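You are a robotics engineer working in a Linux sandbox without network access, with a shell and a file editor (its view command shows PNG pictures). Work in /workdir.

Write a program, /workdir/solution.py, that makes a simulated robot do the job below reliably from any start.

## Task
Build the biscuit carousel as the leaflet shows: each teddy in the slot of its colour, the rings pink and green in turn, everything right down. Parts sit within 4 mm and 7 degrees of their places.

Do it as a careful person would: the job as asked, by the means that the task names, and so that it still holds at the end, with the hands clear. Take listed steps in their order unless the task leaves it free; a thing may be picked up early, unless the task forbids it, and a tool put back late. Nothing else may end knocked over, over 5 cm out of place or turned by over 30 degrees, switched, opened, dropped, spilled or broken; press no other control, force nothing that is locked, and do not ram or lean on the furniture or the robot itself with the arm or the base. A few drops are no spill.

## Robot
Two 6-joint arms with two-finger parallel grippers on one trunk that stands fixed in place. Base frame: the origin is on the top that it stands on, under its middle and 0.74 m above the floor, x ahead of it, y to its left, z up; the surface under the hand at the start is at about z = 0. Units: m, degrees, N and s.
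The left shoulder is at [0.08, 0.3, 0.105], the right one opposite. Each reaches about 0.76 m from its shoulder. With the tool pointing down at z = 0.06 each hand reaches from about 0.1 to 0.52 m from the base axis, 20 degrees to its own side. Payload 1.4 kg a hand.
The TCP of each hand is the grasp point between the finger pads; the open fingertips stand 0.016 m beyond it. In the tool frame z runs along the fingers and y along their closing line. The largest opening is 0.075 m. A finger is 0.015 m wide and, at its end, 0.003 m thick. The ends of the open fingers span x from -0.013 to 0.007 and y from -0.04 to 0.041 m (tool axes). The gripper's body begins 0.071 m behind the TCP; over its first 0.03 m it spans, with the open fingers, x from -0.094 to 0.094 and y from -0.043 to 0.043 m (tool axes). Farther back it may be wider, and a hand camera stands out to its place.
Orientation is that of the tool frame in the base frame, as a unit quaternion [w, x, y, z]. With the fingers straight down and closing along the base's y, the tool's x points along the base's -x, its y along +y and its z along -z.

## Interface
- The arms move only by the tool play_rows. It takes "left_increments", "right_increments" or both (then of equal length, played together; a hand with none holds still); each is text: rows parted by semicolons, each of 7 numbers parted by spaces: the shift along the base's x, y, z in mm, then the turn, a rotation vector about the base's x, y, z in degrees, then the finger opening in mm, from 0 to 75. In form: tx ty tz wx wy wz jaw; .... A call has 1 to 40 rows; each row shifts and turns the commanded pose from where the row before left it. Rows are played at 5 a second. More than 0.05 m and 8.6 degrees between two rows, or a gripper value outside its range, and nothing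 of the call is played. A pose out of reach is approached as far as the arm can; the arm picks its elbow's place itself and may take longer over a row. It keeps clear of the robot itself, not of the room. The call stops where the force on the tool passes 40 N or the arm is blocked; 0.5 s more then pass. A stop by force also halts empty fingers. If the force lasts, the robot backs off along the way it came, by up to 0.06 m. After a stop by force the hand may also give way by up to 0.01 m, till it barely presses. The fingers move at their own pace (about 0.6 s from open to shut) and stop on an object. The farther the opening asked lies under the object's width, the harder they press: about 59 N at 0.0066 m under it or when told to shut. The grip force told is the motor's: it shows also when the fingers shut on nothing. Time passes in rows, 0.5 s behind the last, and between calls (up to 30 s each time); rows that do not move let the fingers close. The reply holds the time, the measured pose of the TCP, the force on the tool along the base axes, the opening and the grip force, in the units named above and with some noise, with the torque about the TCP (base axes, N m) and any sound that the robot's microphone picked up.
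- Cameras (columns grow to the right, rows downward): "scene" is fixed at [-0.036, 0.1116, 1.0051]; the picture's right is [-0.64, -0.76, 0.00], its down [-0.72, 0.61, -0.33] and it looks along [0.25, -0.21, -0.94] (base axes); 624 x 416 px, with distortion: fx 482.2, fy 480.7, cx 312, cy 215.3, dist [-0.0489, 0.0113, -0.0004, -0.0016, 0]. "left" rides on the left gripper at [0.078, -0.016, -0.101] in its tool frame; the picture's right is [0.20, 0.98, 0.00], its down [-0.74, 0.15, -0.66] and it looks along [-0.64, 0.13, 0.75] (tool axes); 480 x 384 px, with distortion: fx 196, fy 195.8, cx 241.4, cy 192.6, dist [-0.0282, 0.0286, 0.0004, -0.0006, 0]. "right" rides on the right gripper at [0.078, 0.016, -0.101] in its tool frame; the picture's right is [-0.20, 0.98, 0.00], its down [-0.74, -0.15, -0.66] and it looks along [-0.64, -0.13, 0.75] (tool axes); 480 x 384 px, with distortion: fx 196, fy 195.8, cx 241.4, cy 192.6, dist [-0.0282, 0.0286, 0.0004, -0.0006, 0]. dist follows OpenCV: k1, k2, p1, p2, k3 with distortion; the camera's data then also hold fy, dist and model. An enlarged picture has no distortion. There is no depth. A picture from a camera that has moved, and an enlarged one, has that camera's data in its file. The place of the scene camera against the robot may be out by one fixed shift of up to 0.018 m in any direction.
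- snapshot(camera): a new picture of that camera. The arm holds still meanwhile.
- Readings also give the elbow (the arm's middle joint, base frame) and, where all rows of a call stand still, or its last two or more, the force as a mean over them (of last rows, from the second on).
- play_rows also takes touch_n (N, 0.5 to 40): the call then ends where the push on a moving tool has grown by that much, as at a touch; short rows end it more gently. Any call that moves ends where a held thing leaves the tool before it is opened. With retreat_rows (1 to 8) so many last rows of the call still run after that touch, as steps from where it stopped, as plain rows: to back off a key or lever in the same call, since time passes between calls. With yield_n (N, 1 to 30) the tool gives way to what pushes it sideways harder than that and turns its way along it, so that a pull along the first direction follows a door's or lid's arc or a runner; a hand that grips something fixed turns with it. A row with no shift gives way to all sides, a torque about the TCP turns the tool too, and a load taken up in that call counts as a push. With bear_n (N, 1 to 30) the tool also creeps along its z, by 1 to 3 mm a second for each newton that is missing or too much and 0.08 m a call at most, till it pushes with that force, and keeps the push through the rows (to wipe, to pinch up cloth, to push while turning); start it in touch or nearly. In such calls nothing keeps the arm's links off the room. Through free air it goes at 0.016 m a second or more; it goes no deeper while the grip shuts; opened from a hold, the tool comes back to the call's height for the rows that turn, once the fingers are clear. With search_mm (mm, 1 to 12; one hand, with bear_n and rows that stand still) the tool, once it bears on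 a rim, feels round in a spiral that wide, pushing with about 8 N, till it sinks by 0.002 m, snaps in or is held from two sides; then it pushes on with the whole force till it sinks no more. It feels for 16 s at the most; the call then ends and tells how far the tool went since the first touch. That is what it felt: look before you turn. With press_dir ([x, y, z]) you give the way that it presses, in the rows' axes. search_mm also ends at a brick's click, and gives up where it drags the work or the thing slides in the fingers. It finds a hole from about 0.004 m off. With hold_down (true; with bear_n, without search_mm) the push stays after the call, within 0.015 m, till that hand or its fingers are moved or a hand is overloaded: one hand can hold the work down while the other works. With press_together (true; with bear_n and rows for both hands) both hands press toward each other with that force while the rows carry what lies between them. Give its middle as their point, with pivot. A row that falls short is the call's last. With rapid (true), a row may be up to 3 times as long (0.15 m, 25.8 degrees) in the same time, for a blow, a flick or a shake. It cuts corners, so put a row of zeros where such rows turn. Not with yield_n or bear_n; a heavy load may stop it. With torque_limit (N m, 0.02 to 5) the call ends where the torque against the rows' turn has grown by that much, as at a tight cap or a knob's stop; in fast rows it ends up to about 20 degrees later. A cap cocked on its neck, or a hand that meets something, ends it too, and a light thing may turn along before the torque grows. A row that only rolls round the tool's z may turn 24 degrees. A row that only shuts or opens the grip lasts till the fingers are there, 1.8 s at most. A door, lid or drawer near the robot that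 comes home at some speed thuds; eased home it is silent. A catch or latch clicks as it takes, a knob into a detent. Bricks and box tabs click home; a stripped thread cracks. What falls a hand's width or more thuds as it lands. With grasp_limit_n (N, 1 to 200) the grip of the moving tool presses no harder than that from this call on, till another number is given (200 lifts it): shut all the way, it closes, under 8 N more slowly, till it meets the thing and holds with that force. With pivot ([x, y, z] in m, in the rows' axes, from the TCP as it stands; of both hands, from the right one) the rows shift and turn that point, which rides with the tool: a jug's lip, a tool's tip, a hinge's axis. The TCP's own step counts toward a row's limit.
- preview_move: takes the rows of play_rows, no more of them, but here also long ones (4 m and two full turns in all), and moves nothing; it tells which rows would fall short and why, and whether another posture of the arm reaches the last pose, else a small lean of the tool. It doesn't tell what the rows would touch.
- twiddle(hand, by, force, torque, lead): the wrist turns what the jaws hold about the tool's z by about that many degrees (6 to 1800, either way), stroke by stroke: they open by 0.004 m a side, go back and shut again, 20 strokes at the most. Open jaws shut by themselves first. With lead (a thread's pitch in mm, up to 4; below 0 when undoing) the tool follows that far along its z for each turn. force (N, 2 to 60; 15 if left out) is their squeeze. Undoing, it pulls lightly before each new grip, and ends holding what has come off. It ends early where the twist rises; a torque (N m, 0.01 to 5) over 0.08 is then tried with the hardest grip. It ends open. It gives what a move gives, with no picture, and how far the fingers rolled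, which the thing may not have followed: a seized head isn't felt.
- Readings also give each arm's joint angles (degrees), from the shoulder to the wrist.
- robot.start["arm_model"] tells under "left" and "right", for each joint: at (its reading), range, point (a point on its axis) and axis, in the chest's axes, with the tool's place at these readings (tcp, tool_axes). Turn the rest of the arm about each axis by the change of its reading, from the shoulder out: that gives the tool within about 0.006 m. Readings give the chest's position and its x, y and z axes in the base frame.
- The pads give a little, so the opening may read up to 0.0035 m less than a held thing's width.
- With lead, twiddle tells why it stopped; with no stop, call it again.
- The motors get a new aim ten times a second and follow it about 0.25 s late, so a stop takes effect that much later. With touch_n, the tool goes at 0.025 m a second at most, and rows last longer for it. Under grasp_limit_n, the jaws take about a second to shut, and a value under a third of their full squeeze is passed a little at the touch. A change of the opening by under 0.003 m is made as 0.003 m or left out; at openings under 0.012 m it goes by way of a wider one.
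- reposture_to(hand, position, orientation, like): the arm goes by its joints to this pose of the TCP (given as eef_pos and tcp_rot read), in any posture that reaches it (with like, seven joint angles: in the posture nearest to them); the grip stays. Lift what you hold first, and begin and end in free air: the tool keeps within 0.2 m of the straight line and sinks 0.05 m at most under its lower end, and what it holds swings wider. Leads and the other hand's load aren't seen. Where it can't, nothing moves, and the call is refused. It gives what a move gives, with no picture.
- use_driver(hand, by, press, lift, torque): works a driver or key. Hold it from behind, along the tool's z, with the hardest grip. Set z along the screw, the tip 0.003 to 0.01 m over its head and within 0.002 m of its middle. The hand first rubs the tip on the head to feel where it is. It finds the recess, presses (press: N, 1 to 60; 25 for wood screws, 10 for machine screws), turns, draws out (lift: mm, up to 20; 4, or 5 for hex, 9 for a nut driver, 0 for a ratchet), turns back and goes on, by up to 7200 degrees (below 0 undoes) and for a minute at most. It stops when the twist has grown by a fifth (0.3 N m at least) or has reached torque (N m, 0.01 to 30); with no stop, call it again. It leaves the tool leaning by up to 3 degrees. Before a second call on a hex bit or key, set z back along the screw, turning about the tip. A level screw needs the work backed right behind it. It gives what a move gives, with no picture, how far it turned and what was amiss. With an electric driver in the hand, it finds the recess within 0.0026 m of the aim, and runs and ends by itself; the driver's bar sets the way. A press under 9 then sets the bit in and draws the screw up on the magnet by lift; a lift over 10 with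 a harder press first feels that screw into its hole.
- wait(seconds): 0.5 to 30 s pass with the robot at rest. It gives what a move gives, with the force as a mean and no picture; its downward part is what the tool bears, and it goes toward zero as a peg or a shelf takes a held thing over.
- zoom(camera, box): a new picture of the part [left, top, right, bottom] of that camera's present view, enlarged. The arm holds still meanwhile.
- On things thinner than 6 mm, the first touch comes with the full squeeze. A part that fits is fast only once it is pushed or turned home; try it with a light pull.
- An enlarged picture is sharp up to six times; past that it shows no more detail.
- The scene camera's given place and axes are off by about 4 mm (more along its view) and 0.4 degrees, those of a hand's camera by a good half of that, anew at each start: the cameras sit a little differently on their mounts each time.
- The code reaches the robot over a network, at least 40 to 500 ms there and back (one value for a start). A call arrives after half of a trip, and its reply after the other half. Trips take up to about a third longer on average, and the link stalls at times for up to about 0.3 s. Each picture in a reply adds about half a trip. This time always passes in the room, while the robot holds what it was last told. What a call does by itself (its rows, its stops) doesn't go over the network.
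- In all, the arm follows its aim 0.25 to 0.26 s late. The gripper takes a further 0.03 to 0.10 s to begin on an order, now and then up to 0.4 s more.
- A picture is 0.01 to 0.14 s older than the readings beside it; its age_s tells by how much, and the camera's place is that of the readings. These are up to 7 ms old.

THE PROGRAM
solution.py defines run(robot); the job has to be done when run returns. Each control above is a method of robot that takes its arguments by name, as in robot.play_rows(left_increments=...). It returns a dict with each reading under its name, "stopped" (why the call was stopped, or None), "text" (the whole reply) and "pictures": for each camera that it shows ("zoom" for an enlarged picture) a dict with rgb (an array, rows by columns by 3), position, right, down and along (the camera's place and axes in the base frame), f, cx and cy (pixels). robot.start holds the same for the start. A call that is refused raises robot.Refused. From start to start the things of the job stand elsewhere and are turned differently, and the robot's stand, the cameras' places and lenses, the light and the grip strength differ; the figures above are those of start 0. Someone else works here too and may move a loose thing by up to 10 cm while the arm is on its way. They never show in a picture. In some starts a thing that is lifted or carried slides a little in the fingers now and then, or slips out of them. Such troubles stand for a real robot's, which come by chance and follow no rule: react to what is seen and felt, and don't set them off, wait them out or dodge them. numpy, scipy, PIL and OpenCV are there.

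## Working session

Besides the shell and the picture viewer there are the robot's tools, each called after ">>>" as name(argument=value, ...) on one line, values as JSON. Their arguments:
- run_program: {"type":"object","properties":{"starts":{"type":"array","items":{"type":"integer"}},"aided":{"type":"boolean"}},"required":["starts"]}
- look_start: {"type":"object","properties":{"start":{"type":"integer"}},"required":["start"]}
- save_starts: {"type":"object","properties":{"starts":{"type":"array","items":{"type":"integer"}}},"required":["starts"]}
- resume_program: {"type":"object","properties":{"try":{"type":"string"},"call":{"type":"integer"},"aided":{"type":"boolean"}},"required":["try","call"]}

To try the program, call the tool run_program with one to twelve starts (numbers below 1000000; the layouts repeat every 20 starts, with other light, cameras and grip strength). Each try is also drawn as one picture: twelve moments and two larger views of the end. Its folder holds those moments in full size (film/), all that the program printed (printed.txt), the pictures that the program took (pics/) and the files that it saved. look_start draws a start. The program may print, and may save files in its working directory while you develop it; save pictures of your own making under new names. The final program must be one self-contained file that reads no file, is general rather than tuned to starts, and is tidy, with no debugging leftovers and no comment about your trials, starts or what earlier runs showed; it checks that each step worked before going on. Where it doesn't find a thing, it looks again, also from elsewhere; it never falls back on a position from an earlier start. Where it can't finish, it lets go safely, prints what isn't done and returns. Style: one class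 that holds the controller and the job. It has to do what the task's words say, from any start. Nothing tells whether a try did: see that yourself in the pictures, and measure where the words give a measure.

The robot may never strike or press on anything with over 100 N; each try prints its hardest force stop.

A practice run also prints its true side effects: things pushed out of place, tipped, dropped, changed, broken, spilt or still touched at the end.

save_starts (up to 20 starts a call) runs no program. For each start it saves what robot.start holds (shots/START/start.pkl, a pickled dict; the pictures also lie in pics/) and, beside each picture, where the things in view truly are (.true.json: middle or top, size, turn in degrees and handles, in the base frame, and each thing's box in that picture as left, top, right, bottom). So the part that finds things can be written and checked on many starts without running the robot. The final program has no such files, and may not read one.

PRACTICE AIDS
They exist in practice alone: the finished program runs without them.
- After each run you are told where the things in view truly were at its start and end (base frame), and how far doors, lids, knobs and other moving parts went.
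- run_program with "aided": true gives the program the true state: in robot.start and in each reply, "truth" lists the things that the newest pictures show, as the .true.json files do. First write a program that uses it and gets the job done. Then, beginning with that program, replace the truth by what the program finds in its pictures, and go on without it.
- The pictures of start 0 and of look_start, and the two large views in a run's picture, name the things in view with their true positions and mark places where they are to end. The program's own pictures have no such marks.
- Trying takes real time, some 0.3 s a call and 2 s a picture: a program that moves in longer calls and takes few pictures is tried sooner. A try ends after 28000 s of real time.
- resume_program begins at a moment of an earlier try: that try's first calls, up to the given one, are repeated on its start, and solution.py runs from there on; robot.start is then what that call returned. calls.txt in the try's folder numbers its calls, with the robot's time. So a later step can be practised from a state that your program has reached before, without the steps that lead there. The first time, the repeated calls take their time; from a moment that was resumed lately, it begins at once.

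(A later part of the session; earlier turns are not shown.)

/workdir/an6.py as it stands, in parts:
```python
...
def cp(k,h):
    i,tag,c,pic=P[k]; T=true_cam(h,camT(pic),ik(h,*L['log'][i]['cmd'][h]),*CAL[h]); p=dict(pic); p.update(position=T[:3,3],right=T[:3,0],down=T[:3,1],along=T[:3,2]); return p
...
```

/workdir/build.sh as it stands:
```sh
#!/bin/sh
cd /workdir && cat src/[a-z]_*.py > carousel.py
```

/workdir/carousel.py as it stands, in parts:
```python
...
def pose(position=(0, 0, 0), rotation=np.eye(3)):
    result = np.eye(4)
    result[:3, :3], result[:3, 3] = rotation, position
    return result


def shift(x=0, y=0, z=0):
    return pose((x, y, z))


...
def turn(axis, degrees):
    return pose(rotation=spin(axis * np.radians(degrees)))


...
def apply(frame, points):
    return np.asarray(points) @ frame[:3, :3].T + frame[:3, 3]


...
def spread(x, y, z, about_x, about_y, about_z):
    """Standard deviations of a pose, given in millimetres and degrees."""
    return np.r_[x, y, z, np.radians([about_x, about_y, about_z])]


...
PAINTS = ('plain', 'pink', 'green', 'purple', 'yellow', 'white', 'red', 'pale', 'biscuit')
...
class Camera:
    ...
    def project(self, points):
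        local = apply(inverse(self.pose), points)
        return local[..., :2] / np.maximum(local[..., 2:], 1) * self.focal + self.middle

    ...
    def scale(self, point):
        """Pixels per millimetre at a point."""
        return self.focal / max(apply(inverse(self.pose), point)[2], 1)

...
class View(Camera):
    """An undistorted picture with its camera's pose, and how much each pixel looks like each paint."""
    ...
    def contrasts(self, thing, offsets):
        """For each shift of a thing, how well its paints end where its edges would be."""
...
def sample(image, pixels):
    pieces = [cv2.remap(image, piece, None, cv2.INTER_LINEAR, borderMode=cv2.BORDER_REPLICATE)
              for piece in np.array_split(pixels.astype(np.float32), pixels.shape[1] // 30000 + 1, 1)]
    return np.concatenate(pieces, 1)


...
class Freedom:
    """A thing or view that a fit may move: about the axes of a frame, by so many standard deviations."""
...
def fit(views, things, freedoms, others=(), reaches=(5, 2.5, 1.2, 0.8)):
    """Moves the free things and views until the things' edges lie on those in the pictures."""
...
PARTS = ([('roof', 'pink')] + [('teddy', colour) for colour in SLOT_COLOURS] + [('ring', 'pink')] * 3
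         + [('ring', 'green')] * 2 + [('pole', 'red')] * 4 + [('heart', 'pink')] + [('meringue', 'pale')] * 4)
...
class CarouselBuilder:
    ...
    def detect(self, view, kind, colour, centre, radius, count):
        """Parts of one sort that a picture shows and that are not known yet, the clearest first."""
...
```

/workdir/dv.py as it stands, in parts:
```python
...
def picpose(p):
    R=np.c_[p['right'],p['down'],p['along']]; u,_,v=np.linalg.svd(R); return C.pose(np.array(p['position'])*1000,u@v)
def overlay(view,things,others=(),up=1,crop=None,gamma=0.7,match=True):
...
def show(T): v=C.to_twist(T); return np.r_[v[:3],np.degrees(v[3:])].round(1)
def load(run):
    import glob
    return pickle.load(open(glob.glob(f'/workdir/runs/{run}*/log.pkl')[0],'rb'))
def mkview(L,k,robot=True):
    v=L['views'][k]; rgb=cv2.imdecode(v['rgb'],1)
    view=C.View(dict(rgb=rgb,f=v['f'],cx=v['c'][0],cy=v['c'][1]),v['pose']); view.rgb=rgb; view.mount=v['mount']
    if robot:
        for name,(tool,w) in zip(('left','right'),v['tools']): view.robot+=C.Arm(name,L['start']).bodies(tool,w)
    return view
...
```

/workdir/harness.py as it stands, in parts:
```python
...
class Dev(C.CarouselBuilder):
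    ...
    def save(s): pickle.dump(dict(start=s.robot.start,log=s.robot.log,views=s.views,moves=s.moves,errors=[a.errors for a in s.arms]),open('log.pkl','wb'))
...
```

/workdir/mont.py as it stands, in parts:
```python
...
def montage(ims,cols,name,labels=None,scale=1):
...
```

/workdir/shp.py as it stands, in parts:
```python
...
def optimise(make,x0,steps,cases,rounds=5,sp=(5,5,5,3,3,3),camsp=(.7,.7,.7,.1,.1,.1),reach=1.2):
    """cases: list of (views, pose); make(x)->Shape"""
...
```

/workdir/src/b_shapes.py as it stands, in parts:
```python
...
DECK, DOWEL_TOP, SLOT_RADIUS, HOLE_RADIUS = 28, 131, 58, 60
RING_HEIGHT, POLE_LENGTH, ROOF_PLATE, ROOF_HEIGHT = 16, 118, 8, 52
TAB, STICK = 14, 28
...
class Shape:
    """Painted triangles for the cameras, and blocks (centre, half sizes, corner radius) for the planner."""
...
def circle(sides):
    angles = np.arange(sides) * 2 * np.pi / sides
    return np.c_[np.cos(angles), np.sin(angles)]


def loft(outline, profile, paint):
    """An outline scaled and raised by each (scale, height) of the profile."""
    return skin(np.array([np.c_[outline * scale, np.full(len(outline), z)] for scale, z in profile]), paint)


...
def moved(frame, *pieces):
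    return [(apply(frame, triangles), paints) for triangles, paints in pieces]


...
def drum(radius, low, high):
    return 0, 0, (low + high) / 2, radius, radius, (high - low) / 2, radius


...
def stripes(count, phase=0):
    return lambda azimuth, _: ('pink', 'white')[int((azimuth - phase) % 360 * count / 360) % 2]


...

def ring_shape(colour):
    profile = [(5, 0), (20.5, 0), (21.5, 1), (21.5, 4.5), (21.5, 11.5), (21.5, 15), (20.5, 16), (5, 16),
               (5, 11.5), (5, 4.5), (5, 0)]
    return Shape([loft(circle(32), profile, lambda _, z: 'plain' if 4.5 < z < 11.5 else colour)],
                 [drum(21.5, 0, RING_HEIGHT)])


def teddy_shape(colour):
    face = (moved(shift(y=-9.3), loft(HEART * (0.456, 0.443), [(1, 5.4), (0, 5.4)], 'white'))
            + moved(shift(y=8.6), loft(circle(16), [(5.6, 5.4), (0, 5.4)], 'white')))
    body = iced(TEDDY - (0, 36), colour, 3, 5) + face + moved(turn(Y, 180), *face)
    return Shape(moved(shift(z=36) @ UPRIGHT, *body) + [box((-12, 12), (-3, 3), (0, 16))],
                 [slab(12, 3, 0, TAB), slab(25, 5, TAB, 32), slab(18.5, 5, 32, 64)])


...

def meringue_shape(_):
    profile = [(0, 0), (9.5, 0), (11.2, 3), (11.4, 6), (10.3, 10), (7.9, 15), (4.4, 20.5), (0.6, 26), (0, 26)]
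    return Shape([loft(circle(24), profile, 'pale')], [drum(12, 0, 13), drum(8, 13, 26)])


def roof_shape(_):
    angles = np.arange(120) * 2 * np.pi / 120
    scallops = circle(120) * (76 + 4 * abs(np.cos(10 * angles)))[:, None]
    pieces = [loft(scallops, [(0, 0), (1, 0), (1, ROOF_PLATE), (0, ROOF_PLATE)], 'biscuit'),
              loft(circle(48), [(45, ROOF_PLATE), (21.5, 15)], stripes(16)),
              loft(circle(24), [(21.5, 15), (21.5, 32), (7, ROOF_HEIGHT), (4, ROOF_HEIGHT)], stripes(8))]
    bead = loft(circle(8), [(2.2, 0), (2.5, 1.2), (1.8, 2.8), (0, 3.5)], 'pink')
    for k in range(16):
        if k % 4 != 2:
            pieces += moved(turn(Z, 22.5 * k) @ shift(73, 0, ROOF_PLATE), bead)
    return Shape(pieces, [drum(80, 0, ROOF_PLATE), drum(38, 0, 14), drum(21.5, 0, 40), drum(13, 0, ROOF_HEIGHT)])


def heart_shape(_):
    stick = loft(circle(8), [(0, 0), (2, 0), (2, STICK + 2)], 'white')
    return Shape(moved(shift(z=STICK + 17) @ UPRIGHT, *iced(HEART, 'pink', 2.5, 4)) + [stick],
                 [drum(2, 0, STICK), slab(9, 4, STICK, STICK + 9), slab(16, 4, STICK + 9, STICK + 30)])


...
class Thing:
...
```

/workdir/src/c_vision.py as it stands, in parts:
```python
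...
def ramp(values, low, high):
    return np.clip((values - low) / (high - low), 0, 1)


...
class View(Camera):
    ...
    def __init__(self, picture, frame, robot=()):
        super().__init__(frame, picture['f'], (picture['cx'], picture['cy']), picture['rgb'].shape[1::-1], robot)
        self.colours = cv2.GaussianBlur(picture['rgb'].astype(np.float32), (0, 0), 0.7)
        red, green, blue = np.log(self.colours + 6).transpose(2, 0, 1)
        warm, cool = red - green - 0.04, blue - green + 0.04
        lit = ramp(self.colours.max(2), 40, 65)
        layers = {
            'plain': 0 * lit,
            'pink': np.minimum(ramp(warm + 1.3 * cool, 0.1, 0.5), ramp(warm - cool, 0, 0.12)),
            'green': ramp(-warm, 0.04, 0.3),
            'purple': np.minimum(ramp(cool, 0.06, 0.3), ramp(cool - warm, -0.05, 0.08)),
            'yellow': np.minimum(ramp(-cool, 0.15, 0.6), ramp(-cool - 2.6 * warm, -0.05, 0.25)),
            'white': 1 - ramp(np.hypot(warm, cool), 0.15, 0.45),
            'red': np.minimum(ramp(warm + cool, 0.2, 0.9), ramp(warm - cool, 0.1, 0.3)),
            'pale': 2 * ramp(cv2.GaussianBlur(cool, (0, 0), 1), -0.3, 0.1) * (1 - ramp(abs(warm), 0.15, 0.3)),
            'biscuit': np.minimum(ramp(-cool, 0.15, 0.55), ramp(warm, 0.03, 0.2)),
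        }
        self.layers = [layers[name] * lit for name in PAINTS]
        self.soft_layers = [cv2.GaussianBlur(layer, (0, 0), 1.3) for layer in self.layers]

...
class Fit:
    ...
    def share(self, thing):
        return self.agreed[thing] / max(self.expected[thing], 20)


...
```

View /workdir/v/m.png

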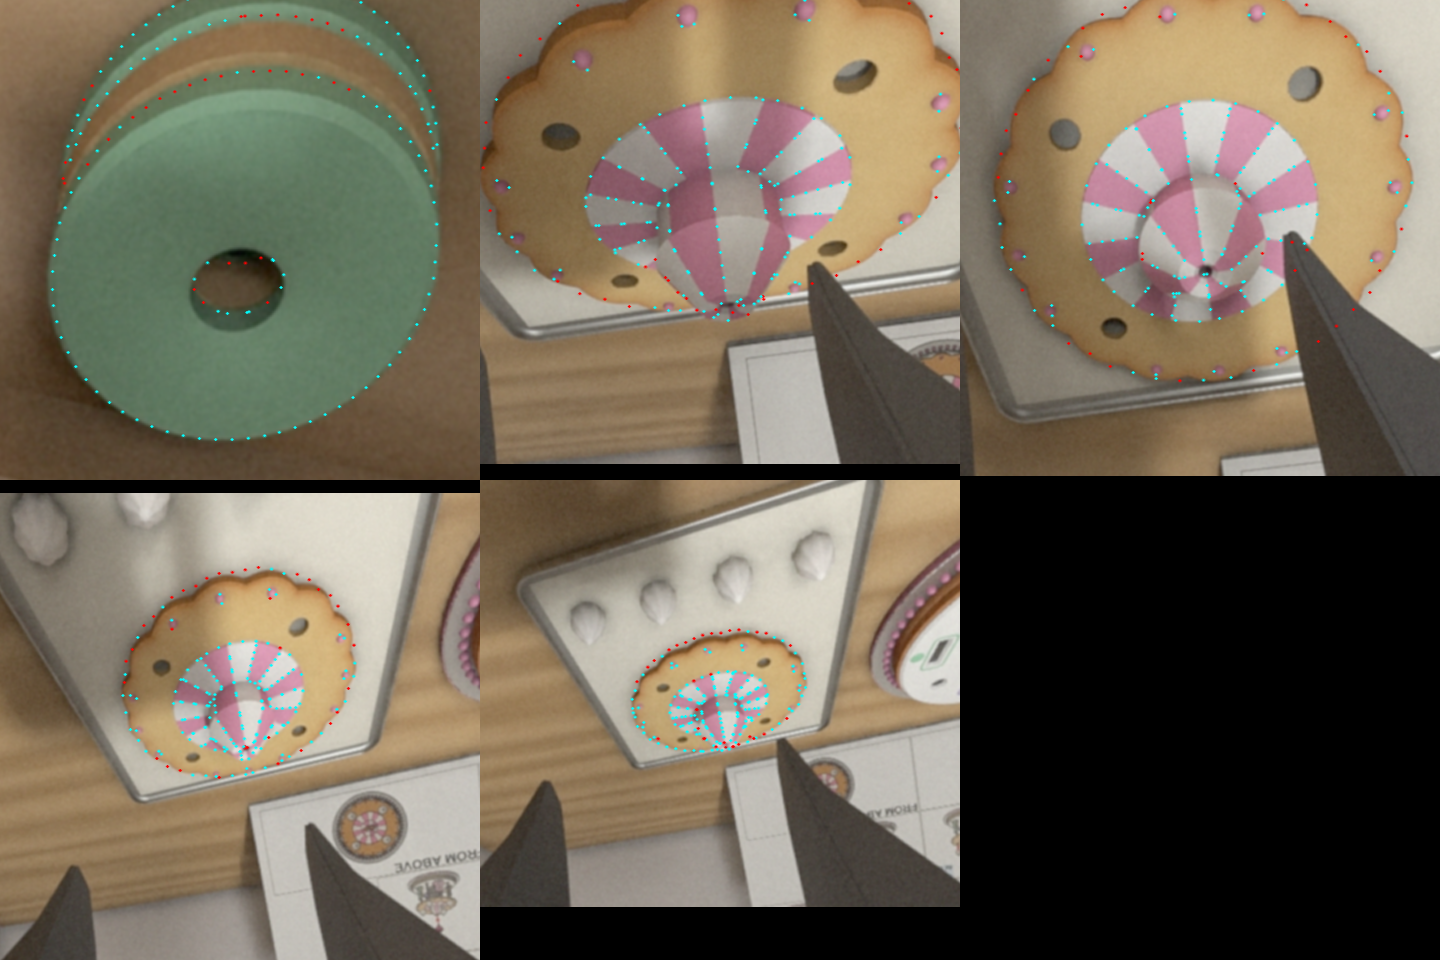

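```bash
cd /workdir && cat > t9.py <<'E'
from shp import *
import an6
def V(k,h):
    p=an6.cp(k,h); return View(p,picpose(p))
v=V(40,'right'); t=Thing('roof','pink',shift(397.8,-287.2,4.9)@turn(Z,3.2))
fit([v],[t],[Freedom(t,pose(t.centre),spread(3,3,1,.3,.3,3))]); print(show(t.pose))
A,R=np.meshgrid(np.radians(np.arange(0,360,0.25)),np.arange(88,50,-0.2))
im=sample(v.colours,v.project(apply(t.pose,np.stack([R*np.cos(A),R*np.sin(A),0*R+8],-1))))
im=(255*(im/255)**.7).astype(np.uint8); im[:,::90]=(0,255,255); im[40::25,::3]=(0,0,255)
L=load('009'); ims=[]
for w,c in ((V(38,'right'),(270,-267,15)),(V(37,'right'),(270,-267,15)),(mkview(L,21),(270,-290,15)),(mkview(L,22),(268,-240,15))):
    red, green, blue = np.log(cv2.GaussianBlur(w.colours,(0,0),1) + 6).transpose(2, 0, 1)
    u=w.project(np.array(c,float)).astype(int); r=int(60*w.scale(np.array(c,float))); r=min(r,170)
    def cr(x): 
        x=cv2.copyMakeBorder(np.clip(x,0,255).astype(np.uint8),r,r,r,r,cv2.BORDER_CONSTANT)[u[1]:u[1]+2*r,u[0]:u[0]+2*r]; x=cv2.resize(x,(360,360),interpolation=cv2.INTER_CUBIC); return x if x.ndim==3 else np.dstack([x]*3)
    ims.append(np.hstack([cr(255*(w.colours/255)**.7),cr(128+(blue-green)*700),cr(128+(red-green)*700),cr(w.layers[PAINTS.index('pale')]*127)]))
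from PIL import Image
Image.fromarray(np.vstack([im]+ims[:1]+ims[2:])).save('v/m.png')
E
python3 t9.py | tail -1
```

```text
[ 397.1 -286.9    5.5   -0.1   -0.     3.5]
```

View /workdir/v/m.png

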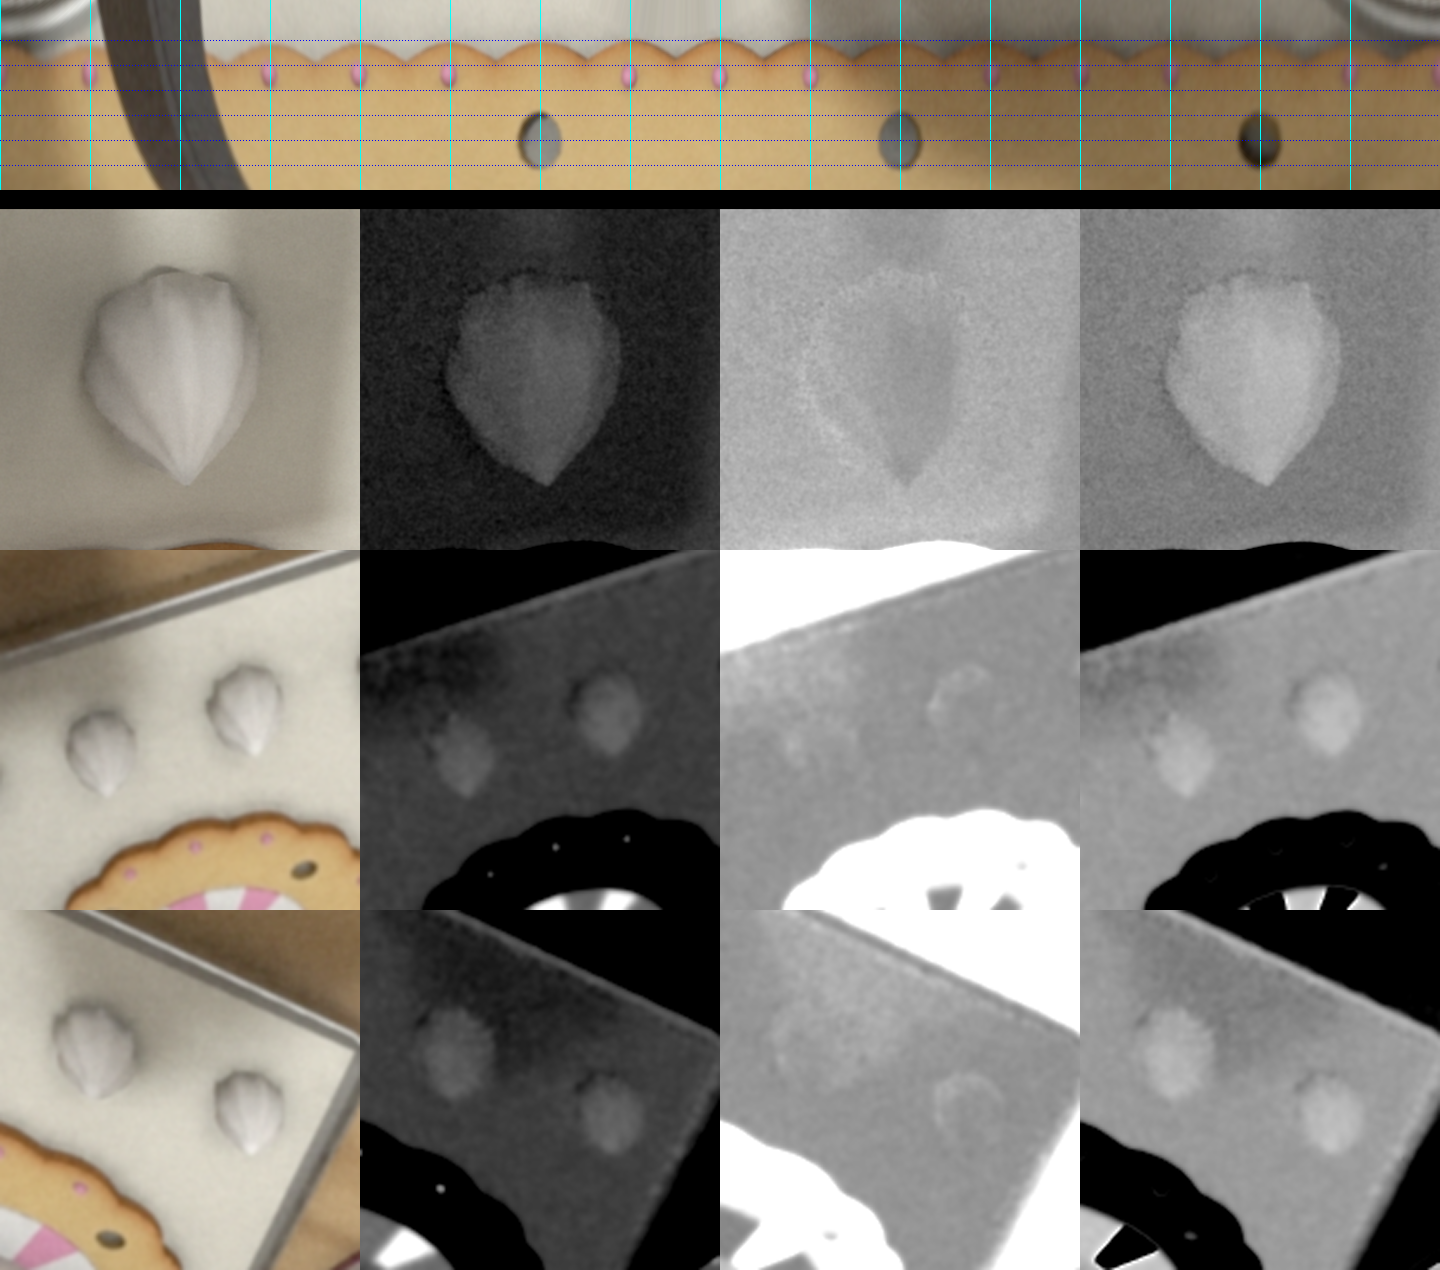

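```bash
cd /workdir && python3 - <<'E'
s=open('src/c_vision.py').read()
s=s.replace("""            'pale': 2 * ramp(cv2.GaussianBlur(cool, (0, 0), 1), -0.3, 0.1) * (1 - ramp(abs(warm), 0.15, 0.3)),
""","""            'pale': white * (1 + 2.4 * ramp(cv2.GaussianBlur(cool + warm, (0, 0), 0.8), -0.22, 0.18)),
""").replace("""            'white': 1 - ramp(np.hypot(warm, cool), 0.15, 0.45),
""","""            'white': white,
""").replace("""        layers = {
""","""        white = 1 - ramp(np.hypot(warm, cool), 0.15, 0.45)
        layers = {
""")
open('src/c_vision.py','w').write(s)
E
./build.sh; cat > t8.py <<'E'
from shp import *
import an6
def V(k,h):
    p=an6.cp(k,h); return View(p,picpose(p))
L=load('009'); ims=[]
def done(make,x,cases,ps,up=2,r=180):
    for c,p in zip(cases,ps):
        t=Thing('x','x',p,make(x)); print('   ',show(p), fit(c[0],[t],[Freedom(t,pose(t.centre),spread(1,1,1,.1,.1,.1))]).share(t))
        for v in c[0]: ims.append(overlay(v,[t],up=min(5,150/v.scale(t.centre)/t.shape.radius),crop=(t.centre,r)))
def ring(x):
    hc,ch,b1,b2,br=x
    profile = [(5, 0), (21.5-ch, 0), (21.5, ch), (21.5, b1),(br,b1),(br,16-b2), (21.5, 16-b2), (21.5, 16-ch), (21.5-ch, 16), (5+hc, 16),(5,16-hc),(5, 16-b2), (5, b1), (5, 0)]
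    return Shape([loft(circle(32), profile, lambda _, z: 'plain' if b1+1e-3 < z < 16-b2-1e-3 else 'green')])
cases=[([V(30,'left')],shift(332,207,8)),([mkview(L,16,False)],shift(332,206,8)),([mkview(L,23,False)],shift(332,206,8))]
x,ps=optimise(ring,[1,1.0,5,4,21.3],[.2,.3,.4,.3,.2],cases,rounds=5,sp=(5,5,.3,.3,.3,1)); done(ring,x,cases[:2],ps)
def mer(x):
    return Shape([loft(circle(24),[(0,0),(x[0],0),(x[1],3),(x[2],6),(x[3],10),(x[4],15),(x[5],20.5),(.5,x[6]),(0,x[6])],'pale')])
cases=[([V(38,'right')],shift(271,-267,5)),([V(37,'right')],shift(271,-267,5)),([mkview(L,21,False)],shift(270,-267,4)),([mkview(L,22,False)],shift(267,-217,4)),([mkview(L,22,False)],shift(270,-267,4))]
x,ps=optimise(mer,[11,12,12,11,8.5,4.7,26],[.5,.4,.4,.4,.4,.4,.6],cases,rounds=6,sp=(5,5,.5,.1,.1,1),reach=2); done(mer,x,cases,ps)
def roof(x):
    plate,r0,amp,sk,skz,kr,k1,k2,top,tr,br,bs=x
    angles = np.arange(96) * 2 * np.pi / 96
    scallops = circle(96) * (r0 + amp * abs(np.cos(8 * angles)))[:, None]
    pieces = [loft(scallops, [(0, 0), (1, 0), (1, plate), (0, plate)], 'biscuit'),
              loft(circle(48), [(sk, plate),(sk,plate+skz), (kr, k1)], stripes(16)),
              loft(circle(24), [(kr, k1), (kr, k2), (tr, top), (4, top)], stripes(8))]
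    bead = loft(circle(8), np.array([(.88, 0), (1, .5), (.72, 1.1), (0, 1.4)])*bs, 'pink')
    for k in range(16):
        if k % 4 != 2: pieces += moved(turn(Z, 22.5 * k) @ shift(br, 0, plate), bead)
    return Shape(pieces)
cases=[([V(39,'right'),V(40,'right')],shift(398.5,-287,5.8)@turn(Z,3.3)),([mkview(L,17,False),mkview(L,21,False)],shift(396,-285,4)@turn(Z,3.3))]
x,ps=optimise(roof,[8,75,4.5,45,1,21.5,14,33,51,8,73,2.5],[1,.6,.6,.4,.4,.5,1.5,1.5,1.5,1,.4,.3],cases,rounds=6,reach=2); done(roof,x,cases,ps,1.3)
montage(ims,4,'m')
E
python3 t8.py 2>&1 | tail -n +5
```

```text
0 1.391 [ 1.21  1.04  5.4   3.55 21.1 ]
1 1.321 [ 1.22  1.16  6.    3.14 21.24]
2 1.289 [ 1.16  1.16  6.05  3.1  21.28]
3 1.271 [ 1.01  1.15  6.11  3.06 21.28]
4 1.221 [ 1.12  1.21  5.89  2.81 21.16]
    [331.7 207.3   8.1   0.5  -1.3   0.1] 0.8363636363636363
    [330.2 207.9   7.6   0.1   0.5   0.1] 0.5652173913043478
0 1.599 [10.5  12.03 12.44 11.22  8.1   4.27 26.07]
1 1.566 [10.61 12.08 12.37 10.82  7.5   4.66 26.67]
2 1.525 [10.68 11.94 12.27 11.22  7.09  4.62 26.4 ]
3 1.598 [10.88 11.92 11.87 11.62  6.69  4.02 27.  ]
4 1.548 [10.85 11.62 12.17 11.62  6.54  4.25 26.86]
5 1.523 [10.75 11.58 12.32 11.92  6.31  4.3  26.53]
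    [ 271.3 -267.9    6.6    0.     0.    -0.2] 0.42857142857142855
    [ 273.2 -267.6    5.3    0.    -0.     0.2] 0.3488372093023256
    [ 270.7 -268.1    4.2   -0.     0.    -0.1] 0.16279069767441862
    [ 267.2 -217.     4.    -0.     0.     0.1] 0.3170731707317073
    [ 273.5 -265.4    3.6   -0.    -0.    -0.4] 0.375
0 0.649 [ 9.02 75.1   4.22 44.96  0.4  21.53 12.31 32.81 50.45  8.88 72.6   2.24]
1 0.524 [ 8.43 75.15  4.16 45.18  0.74 21.03 12.39 33.02 50.16  9.   72.64  2.18]
2 0.516 [ 8.35 75.35  4.02 45.15  1.09 21.08 12.29 33.28 50.13  9.03 72.63  2.14]
3 0.477 [ 8.09 75.53  4.09 45.14  1.2  21.11 12.18 33.18 50.01  9.13 72.97  2.2 ]
4 0.464 [ 7.92 75.88  4.   45.28  1.06 21.16 12.14 33.04 50.02  8.92 73.1   2.21]
5 0.484 [ 7.8  75.84  4.18 45.28  1.4  21.21 11.96 33.49 50.09  8.89 73.13  2.23]
    [ 399.9 -287.1    5.2   -0.3    0.3    3.2] 0.9119638826185101
    [ 401.3 -284.4    2.5   -0.1    0.3    3.7] 0.9331797235023042
```

View /workdir/v/m.png

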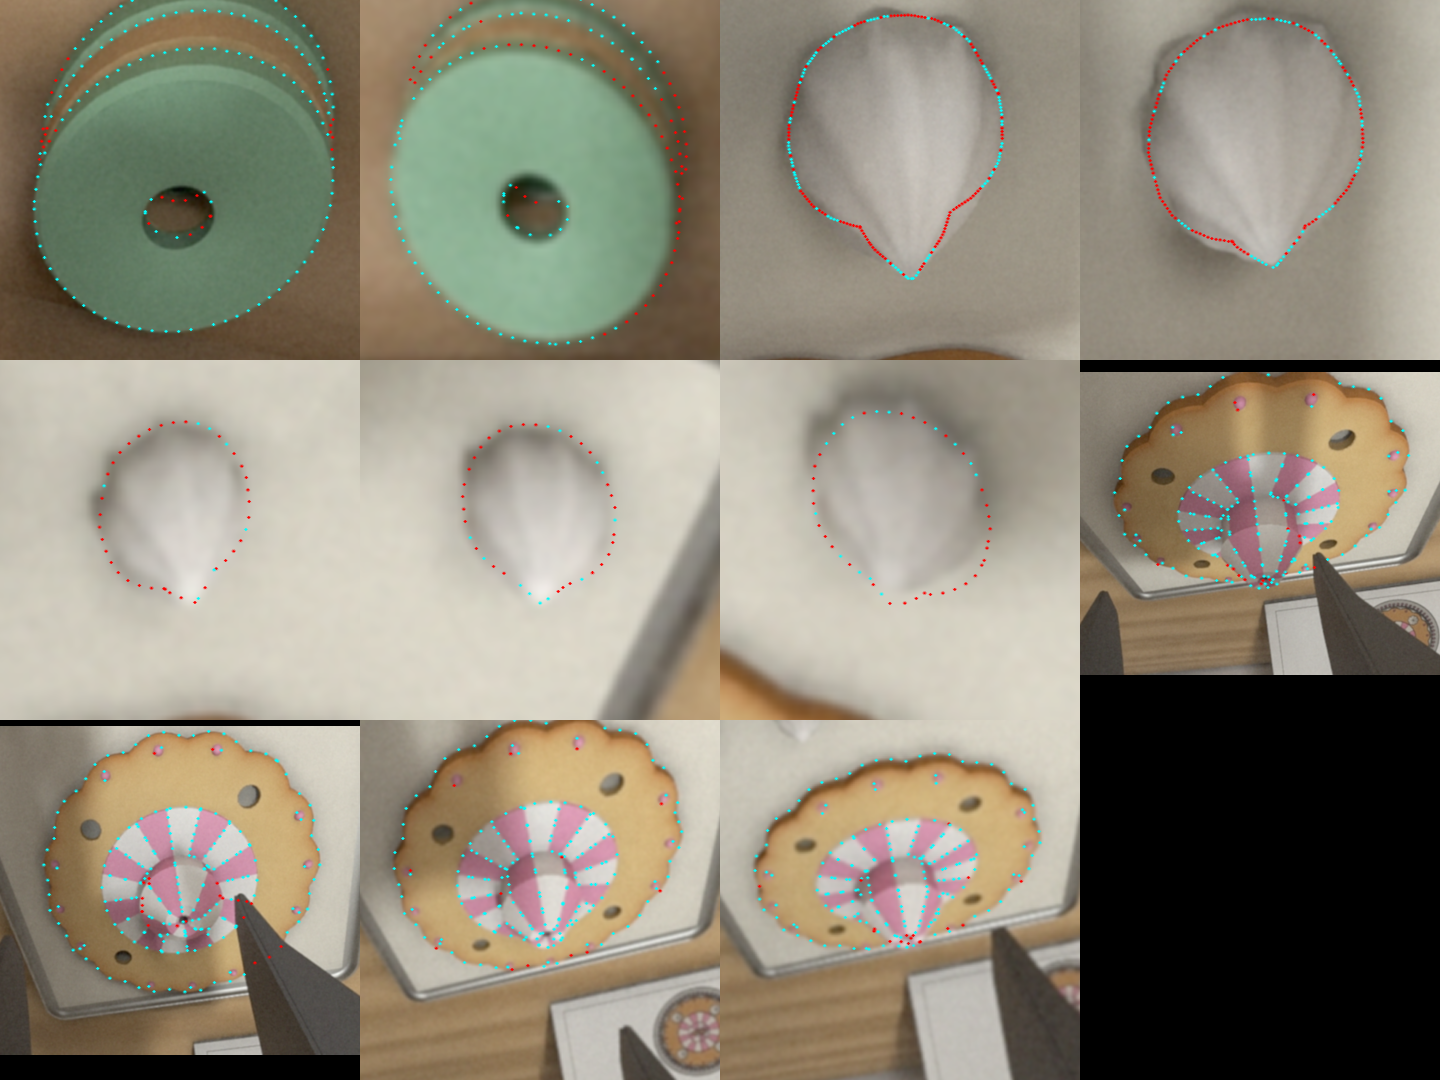

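```bash
cd /workdir && python3 - <<'E'
s=open('src/b_shapes.py').read()
a=s.index('def ring_shape'); b=s.index('def teddy_shape')
s=s[:a]+'''def ring_shape(colour):
    inner, outer, edge = 5.3, 21.5, 20.3
    layers = [loft(circle(32), [(edge, low), (outer, low + 1.2), (outer, high - 1.2), (edge, high)], paint)
              for low, high, paint in ((0, 4.4, colour), (4.4, 11.6, 'plain'), (11.6, RING_HEIGHT, colour))]
    faces = [loft(circle(32), [(inner, 0), (edge, 0)], colour),
             loft(circle(32), [(edge, RING_HEIGHT), (inner, RING_HEIGHT), (inner, 11.6)], colour),
             loft(circle(32), [(inner, 11.6), (inner, 0)], 'plain')]
    return Shape(layers + faces, [drum(outer, 0, RING_HEIGHT)])


'''+s[b:]
a=s.index('def meringue_shape'); b=s.index('def heart_shape')
s=s[:a]+'''def meringue_shape(_):
    profile = [(0, 0), (10.6, 0), (11.8, 3), (12, 6), (11, 10), (8.2, 15), (4.5, 20.5), (0.5, 26.3), (0, 26.3)]
    return Shape([loft(circle(24), profile, 'pale')], [drum(12, 0, 13), drum(8, 13, 26)])


def roof_shape(_):
    scallops = circle(96) * (75.8 + 4.1 * abs(np.cos(np.arange(96) * np.pi / 6)))[:, None]
    pieces = [loft(scallops, [(0, 0), (1, 0), (1, ROOF_PLATE), (0, ROOF_PLATE)], 'biscuit'),
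              loft(circle(48), [(45.2, ROOF_PLATE), (45.2, ROOF_PLATE + 1.2), (21.1, 12)], stripes(16)),
              loft(circle(24), [(21.1, 12), (21.1, 33.2), (9, ROOF_HEIGHT), (4, ROOF_HEIGHT)], stripes(8))]
    bead = loft(circle(8), [(2, 0), (2.25, 1.1), (1.6, 2.5), (0, 3.1)], 'pink')
    for k in range(16):
        if k % 4 != 2:
            pieces += moved(turn(Z, 22.5 * k) @ shift(73, 0, ROOF_PLATE), bead)
    return Shape(pieces, [drum(80, 0, ROOF_PLATE), drum(45, 0, 11), drum(21, 0, 38), drum(14, 0, ROOF_HEIGHT)])


'''+s[b:]
s=s.replace("= 16, 118, 8, 52","= 16, 118, 8, 50")
open('src/b_shapes.py','w').write(s)
E
./build.sh; cat > t10.py <<'E'
from dv import *
from carousel import *
import time
L=load('009'); b=CarouselBuilder(type('R',(),dict(start=L['start'])))
b.base=Thing('base','white',shift(365.2,-52.8)@turn(Z,1))
for k in (16,20,23,17,21,22,18,19):
    v=mkview(L,k); print('view',k)
    for kind,colour in dict.fromkeys(PARTS):
        t0=time.time(); F=b.detect(v,kind,colour,np.array([300,0,0.]),500,PARTS.count((kind,colour)))
        F=[(s,e,t,v.contrasts(t,np.zeros((1,3)))[0]) for s,e,t in F]
        out=['%.2f/%d/c%.2f(%d,%d,%d)'%(s,e,c,*t.foot) for s,e,t,c in F if s>.3 or (kind=='meringue' and c>.08)]
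        if out: print('  ',colour,kind,'%.1fs'%(time.time()-t0),*out)
E
time python3 t10.py
```

```text
view 16
   purple teddy 0.3s 0.73/122/c0.46(402,117,7)
   yellow teddy 0.3s 0.78/124/c0.49(402,238,7)
   pink teddy 0.7s 0.70/128/c0.48(401,177,7)
   green teddy 0.4s 0.71/132/c0.42(401,298,7) 0.40/144/c0.30(402,296,9)
   pink ring 0.3s 0.89/152/c0.55(331,125,5) 0.89/140/c0.57(316,319,1) 0.84/89/c0.45(325,40,0) 0.33/102/c0.23(427,163,11) 0.30/86/c0.17(457,154,4)
   green ring 0.2s 0.73/146/c0.51(330,207,6)
   red pole 0.5s 0.83/180/c0.40(460,257,6) 0.83/172/c0.40(464,209,6) 0.83/160/c0.39(471,256,7) 0.78/174/c0.35(478,206,8) 0.77/178/c0.41(482,255,8) 0.73/169/c0.35(470,158,7) 0.68/171/c0.34(495,254,8) 0.68/171/c0.36(479,155,8) 0.66/175/c0.37(492,202,8)
   pink heart 0.5s 0.76/42/c0.45(462,111,10) 0.56/34/c0.23(574,258,10) 0.47/34/c0.24(582,251,9) 0.47/32/c0.24(582,185,9) 0.33/39/c0.17(546,195,9)
   pale meringue 0.9s 0.40/14/c0.48(632,-21,4) 0.40/20/c0.37(653,141,4) 0.40/9/c0.41(640,-18,3) 0.36/33/c0.27(429,96,2) 0.35/20/c0.43(647,149,3) 0.35/23/c0.35(571,38,3) 0.23/26/c0.36(520,54,4) 0.20/7/c0.39(737,419,4) 0.20/8/c0.36(739,423,4)
view 20
   purple teddy 0.3s 0.68/166/c0.44(402,117,7) 0.63/169/c0.41(401,117,8)
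   yellow teddy 0.4s 0.71/148/c0.43(401,237,6)
   pink teddy 0.6s 0.79/151/c0.52(401,177,6)
   green teddy 0.2s 0.71/151/c0.38(401,298,6)
   pink ring 0.3s 0.35/120/c0.26(425,159,8) 0.31/120/c0.24(421,162,7)
   red pole 0.6s 0.88/177/c0.46(466,256,6) 0.86/180/c0.46(468,207,7) 0.80/178/c0.38(470,305,7) 0.78/199/c0.37(476,306,8) 0.75/186/c0.35(480,256,9) 0.74/180/c0.35(480,204,9) 0.72/174/c0.38(467,159,7) 0.69/173/c0.37(479,153,8) 0.69/180/c0.36(473,156,7)
   pink heart 0.5s 0.79/56/c0.44(465,111,9) 0.35/52/c0.18(549,324,9) 0.33/49/c0.19(551,254,9)
   pale meringue 0.9s 0.55/22/c0.44(656,146,3) 0.54/24/c0.19(624,-16,4) 0.45/20/c0.36(740,322,4) 0.40/20/c0.38(742,322,3) 0.35/14/c0.41(740,387,4) 0.35/23/c0.35(636,257,3) 0.32/22/c0.43(664,144,4) 0.23/26/c0.28(589,184,3) 0.23/26/c0.41(590,255,4)
view 23
   yellow teddy 0.3s 0.71/143/c0.47(400,238,7) 0.58/149/c0.42(397,239,9)
   pink teddy 0.7s 0.57/125/c0.45(399,179,8) 0.56/124/c0.47(399,179,8)
   green teddy 0.4s 0.72/122/c0.42(400,298,7)
   pink ring 0.3s 0.95/139/c0.58(314,318,4) 0.37/87/c0.24(427,145,11) 0.33/27/c0.22(668,10,10)
   green ring 0.2s 0.89/62/c0.60(275,398,-7) 0.64/142/c0.45(327,209,7) 0.38/137/c0.34(327,209,8)
   red pole 0.6s 0.91/150/c0.41(477,253,8) 0.90/144/c0.39(483,250,9) 0.84/170/c0.43(465,257,7) 0.80/174/c0.40(463,305,7) 0.78/183/c0.37(478,202,9) 0.78/180/c0.42(457,260,6) 0.75/179/c0.39(478,302,8) 0.69/173/c0.41(475,154,8) 0.68/173/c0.36(493,299,8)
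   pink heart 0.5s 0.41/44/c0.17(545,295,9) 0.37/38/c0.23(577,220,10)
   pale meringue 0.5s 0.40/14/c0.44(732,154,3) 0.38/21/c0.34(698,98,4) 0.32/22/c0.47(651,152,3) 0.30/12/c0.39(770,133,4) 0.25/9/c0.48(734,250,4) 0.25/19/c0.36(753,137,3) 0.25/9/c0.48(735,250,3) 0.25/9/c0.48(732,250,4) 0.14/22/c0.42(649,149,4)
view 17
   pink roof 0.6s 0.94/221/c0.53(400,-284,2)
   pink heart 0.3s 0.40/63/c0.19(390,-282,9)
   pale meringue 0.8s 0.51/35/c0.36(406,-319,3) 0.43/23/c0.41(617,-150,4) 0.38/39/c0.23(373,-299,2) 0.38/24/c0.42(600,-158,4) 0.38/24/c0.35(596,-144,3) 0.30/11/c0.18(645,-182,4) 0.30/12/c0.36(701,-144,4) 0.25/13/c0.32(671,-158,4) 0.20/12/c0.35(624,-188,4)
view 21
   pink roof 0.5s 0.90/206/c0.51(400,-285,2) 0.84/205/c0.49(399,-285,2) 0.67/213/c0.31(400,-285,2)
   pink ring 0.2s 0.31/74/c0.16(387,-250,8) 0.30/66/c0.23(411,-248,6)
   pink heart 0.2s 0.36/44/c0.17(372,-266,10) 0.35/43/c0.18(340,-317,9) 0.35/52/c0.22(329,-270,9) 0.33/49/c0.20(353,-262,9) 0.32/44/c0.17(359,-285,9) 0.31/51/c0.19(351,-296,9)
   pale meringue 0.6s 0.61/28/c0.37(382,-308,3) 0.38/26/c0.35(408,-322,3) 0.38/26/c0.39(414,-311,3) 0.35/12/c0.55(606,-145,4) 0.35/15/c0.43(535,-181,4) 0.28/29/c0.33(372,-279,3) 0.27/26/c0.38(417,-277,3) 0.25/5/c0.32(611,-151,3) 0.17/23/c0.28(482,-282,4)
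view 22
   pink roof 0.5s 0.92/146/c0.52(400,-283,0) 0.92/146/c0.52(400,-283,0) 0.63/139/c0.25(399,-283,1)
   purple teddy 0.3s 0.80/59/c0.45(396,113,9) 0.77/53/c0.46(397,115,9) 0.76/58/c0.45(395,112,9) 0.72/53/c0.45(396,113,9) 0.37/54/c0.18(412,147,9)
   pink teddy 0.4s 0.33/78/c0.24(345,-302,10) 0.33/67/c0.20(374,-303,9)
   green teddy 0.2s 0.62/24/c0.14(319,179,10) 0.44/27/c0.11(321,176,10)
   pink ring 0.2s 0.82/22/c0.22(323,118,6) 0.81/47/c0.31(307,310,8) 0.80/49/c0.32(307,307,9) 0.79/48/c0.31(308,313,7) 0.79/48/c0.31(307,310,8) 0.79/84/c0.50(185,83,5)
   green ring 0.1s 0.56/39/c0.29(326,200,9) 0.53/40/c0.28(328,204,7) 0.52/50/c0.23(260,369,8) 0.51/39/c0.29(325,197,11) 0.47/51/c0.24(260,371,7) 0.46/37/c0.29(329,205,7) 0.45/38/c0.28(327,202,8)
   pink heart 0.3s 0.81/26/c0.38(461,108,10) 0.76/25/c0.36(461,109,10) 0.75/24/c0.38(463,111,9) 0.60/19/c0.19(512,221,10) 0.44/34/c0.26(273,214,9) 0.43/54/c0.24(168,22,10)
   pale meringue 0.7s 0.65/20/c0.41(609,-155,3) 0.65/20/c0.40(608,-155,3) 0.55/15/c0.49(649,100,4) 0.52/21/c0.48(531,-149,4) 0.45/18/c0.12(425,150,4) 0.40/16/c0.39(494,197,3) 0.39/31/c0.36(417,-250,3) 0.30/15/c0.41(526,230,3) 0.20/5/c0.28(357,122,4)
view 18
   yellow teddy 0.3s 0.72/110/c0.49(400,241,9) 0.71/111/c0.49(400,241,9)
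   pink teddy 0.5s 0.82/99/c0.57(395,177,10) 0.80/102/c0.56(400,181,8) 0.36/22/c0.00(635,320,8)
   green teddy 0.4s 0.63/93/c0.40(402,305,8) 0.61/92/c0.39(401,303,9)
   pink ring 0.2s 0.83/98/c0.59(325,122,12) 0.74/72/c0.42(316,327,4) 0.48/71/c0.30(337,128,4) 0.40/72/c0.24(459,232,6) 0.30/86/c0.24(415,196,8)
   green ring 0.2s 0.83/112/c0.50(328,209,8) 0.57/60/c0.29(269,399,2) 0.38/123/c0.22(318,197,16) 0.38/85/c0.28(338,221,2)
   red pole 0.5s 0.81/100/c0.40(467,212,6) 0.76/164/c0.38(475,268,7) 0.74/113/c0.42(473,216,7) 0.65/145/c0.34(505,291,8) 0.64/90/c0.33(444,199,7) 0.62/152/c0.33(511,295,8) 0.60/136/c0.36(505,236,8) 0.58/127/c0.22(515,354,8) 0.56/144/c0.32(510,239,8)
   pink heart 0.5s 0.50/26/c0.26(570,411,9) 0.43/30/c0.28(518,363,9) 0.41/22/c0.25(594,441,9) 0.39/49/c0.21(286,267,9) 0.38/56/c0.22(403,191,9) 0.31/54/c0.19(377,166,9)
   pale meringue 0.4s 0.55/19/c0.33(601,437,3) 0.50/22/c0.41(530,372,4) 0.45/18/c0.36(738,412,4) 0.43/21/c0.30(604,368,4) 0.41/22/c0.45(531,374,3) 0.40/16/c0.35(740,503,4) 0.35/19/c0.38(571,415,4) 0.33/24/c0.30(536,315,4) 0.23/22/c0.34(568,350,3)
view 19
   pink roof 0.6s 0.83/203/c0.35(400,-287,4) 0.83/206/c0.35(401,-288,3) 0.82/203/c0.35(400,-286,4) 0.82/202/c0.35(400,-287,4) 0.81/205/c0.35(400,-287,4) 0.61/205/c0.24(400,-288,4)
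   purple teddy 0.3s 0.76/123/c0.51(403,115,7) 0.76/125/c0.46(404,114,7) 0.72/123/c0.46(405,115,7)
   pink teddy 0.5s 0.38/63/c0.22(377,-234,10) 0.35/63/c0.23(368,-255,10) 0.33/60/c0.23(389,-238,10)
   pink ring 0.2s 0.90/136/c0.56(191,88,-7) 0.77/128/c0.55(334,121,3) 0.46/110/c0.32(339,119,1) 0.39/44/c0.14(384,-282,7) 0.32/87/c0.12(508,83,12)
   pink heart 0.4s 0.65/48/c0.36(462,110,11) 0.62/26/c0.27(369,-232,8) 0.52/25/c0.29(364,-223,9) 0.46/26/c0.27(362,-224,10) 0.35/26/c0.26(371,-236,8) 0.31/32/c0.20(358,-194,10)
   pale meringue 0.7s 0.55/15/c0.54(615,-230,4) 0.55/15/c0.56(616,-230,3) 0.55/15/c0.50(610,-227,4) 0.45/16/c0.49(544,-271,4) 0.45/16/c0.49(544,-271,4) 0.45/16/c0.36(446,-346,2) 0.15/15/c0.46(462,-360,3) 0.15/15/c0.46(462,-360,3)
real	0m28.264s
user	0m36.632s
sys	0m1.065s
```

```bash
cd /workdir && cat > t9.py <<'E'
from shp import *
import an6
def V(k,h):
    p=an6.cp(k,h); return View(p,picpose(p))
L=load('009'); ims=[]
for w,c in ((V(37,'right'),(270,-267,15)),(mkview(L,21),(270,-290,15)),(mkview(L,22),(268,-240,15)),(mkview(L,17),(268,-320,15))):
    red, green, blue = np.log(cv2.GaussianBlur(w.colours,(0,0),1) + 6).transpose(2, 0, 1)
    u=w.project(np.array(c,float)).astype(int); r=int(60*w.scale(np.array(c,float))); r=min(r,170); u=np.clip(u,0,400)
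    def cr(x): 
        x=cv2.copyMakeBorder(x.astype(np.float32),r,r,r,r,cv2.BORDER_REPLICATE)[u[1]:u[1]+2*r,u[0]:u[0]+2*r]; x=cv2.resize(x,(280,280),interpolation=cv2.INTER_CUBIC)
        if x.ndim==2: x=(x-np.median(x))*900+100
        x=np.clip(x,0,255).astype(np.uint8); return x if x.ndim==3 else np.dstack([x]*3)
    cool=blue-green; warm=red-green
    ims.append(np.hstack([cr(255*(w.colours/255)**.7)]+[cr(cool+k*warm) for k in (0.5,1,1.7)]+[cr(cool-0.08*green)]))
from PIL import Image
Image.fromarray(np.vstack(ims)).save('v/m.png')
E
python3 t9.py | tail -1
```

```text
0.47146679136648756
```

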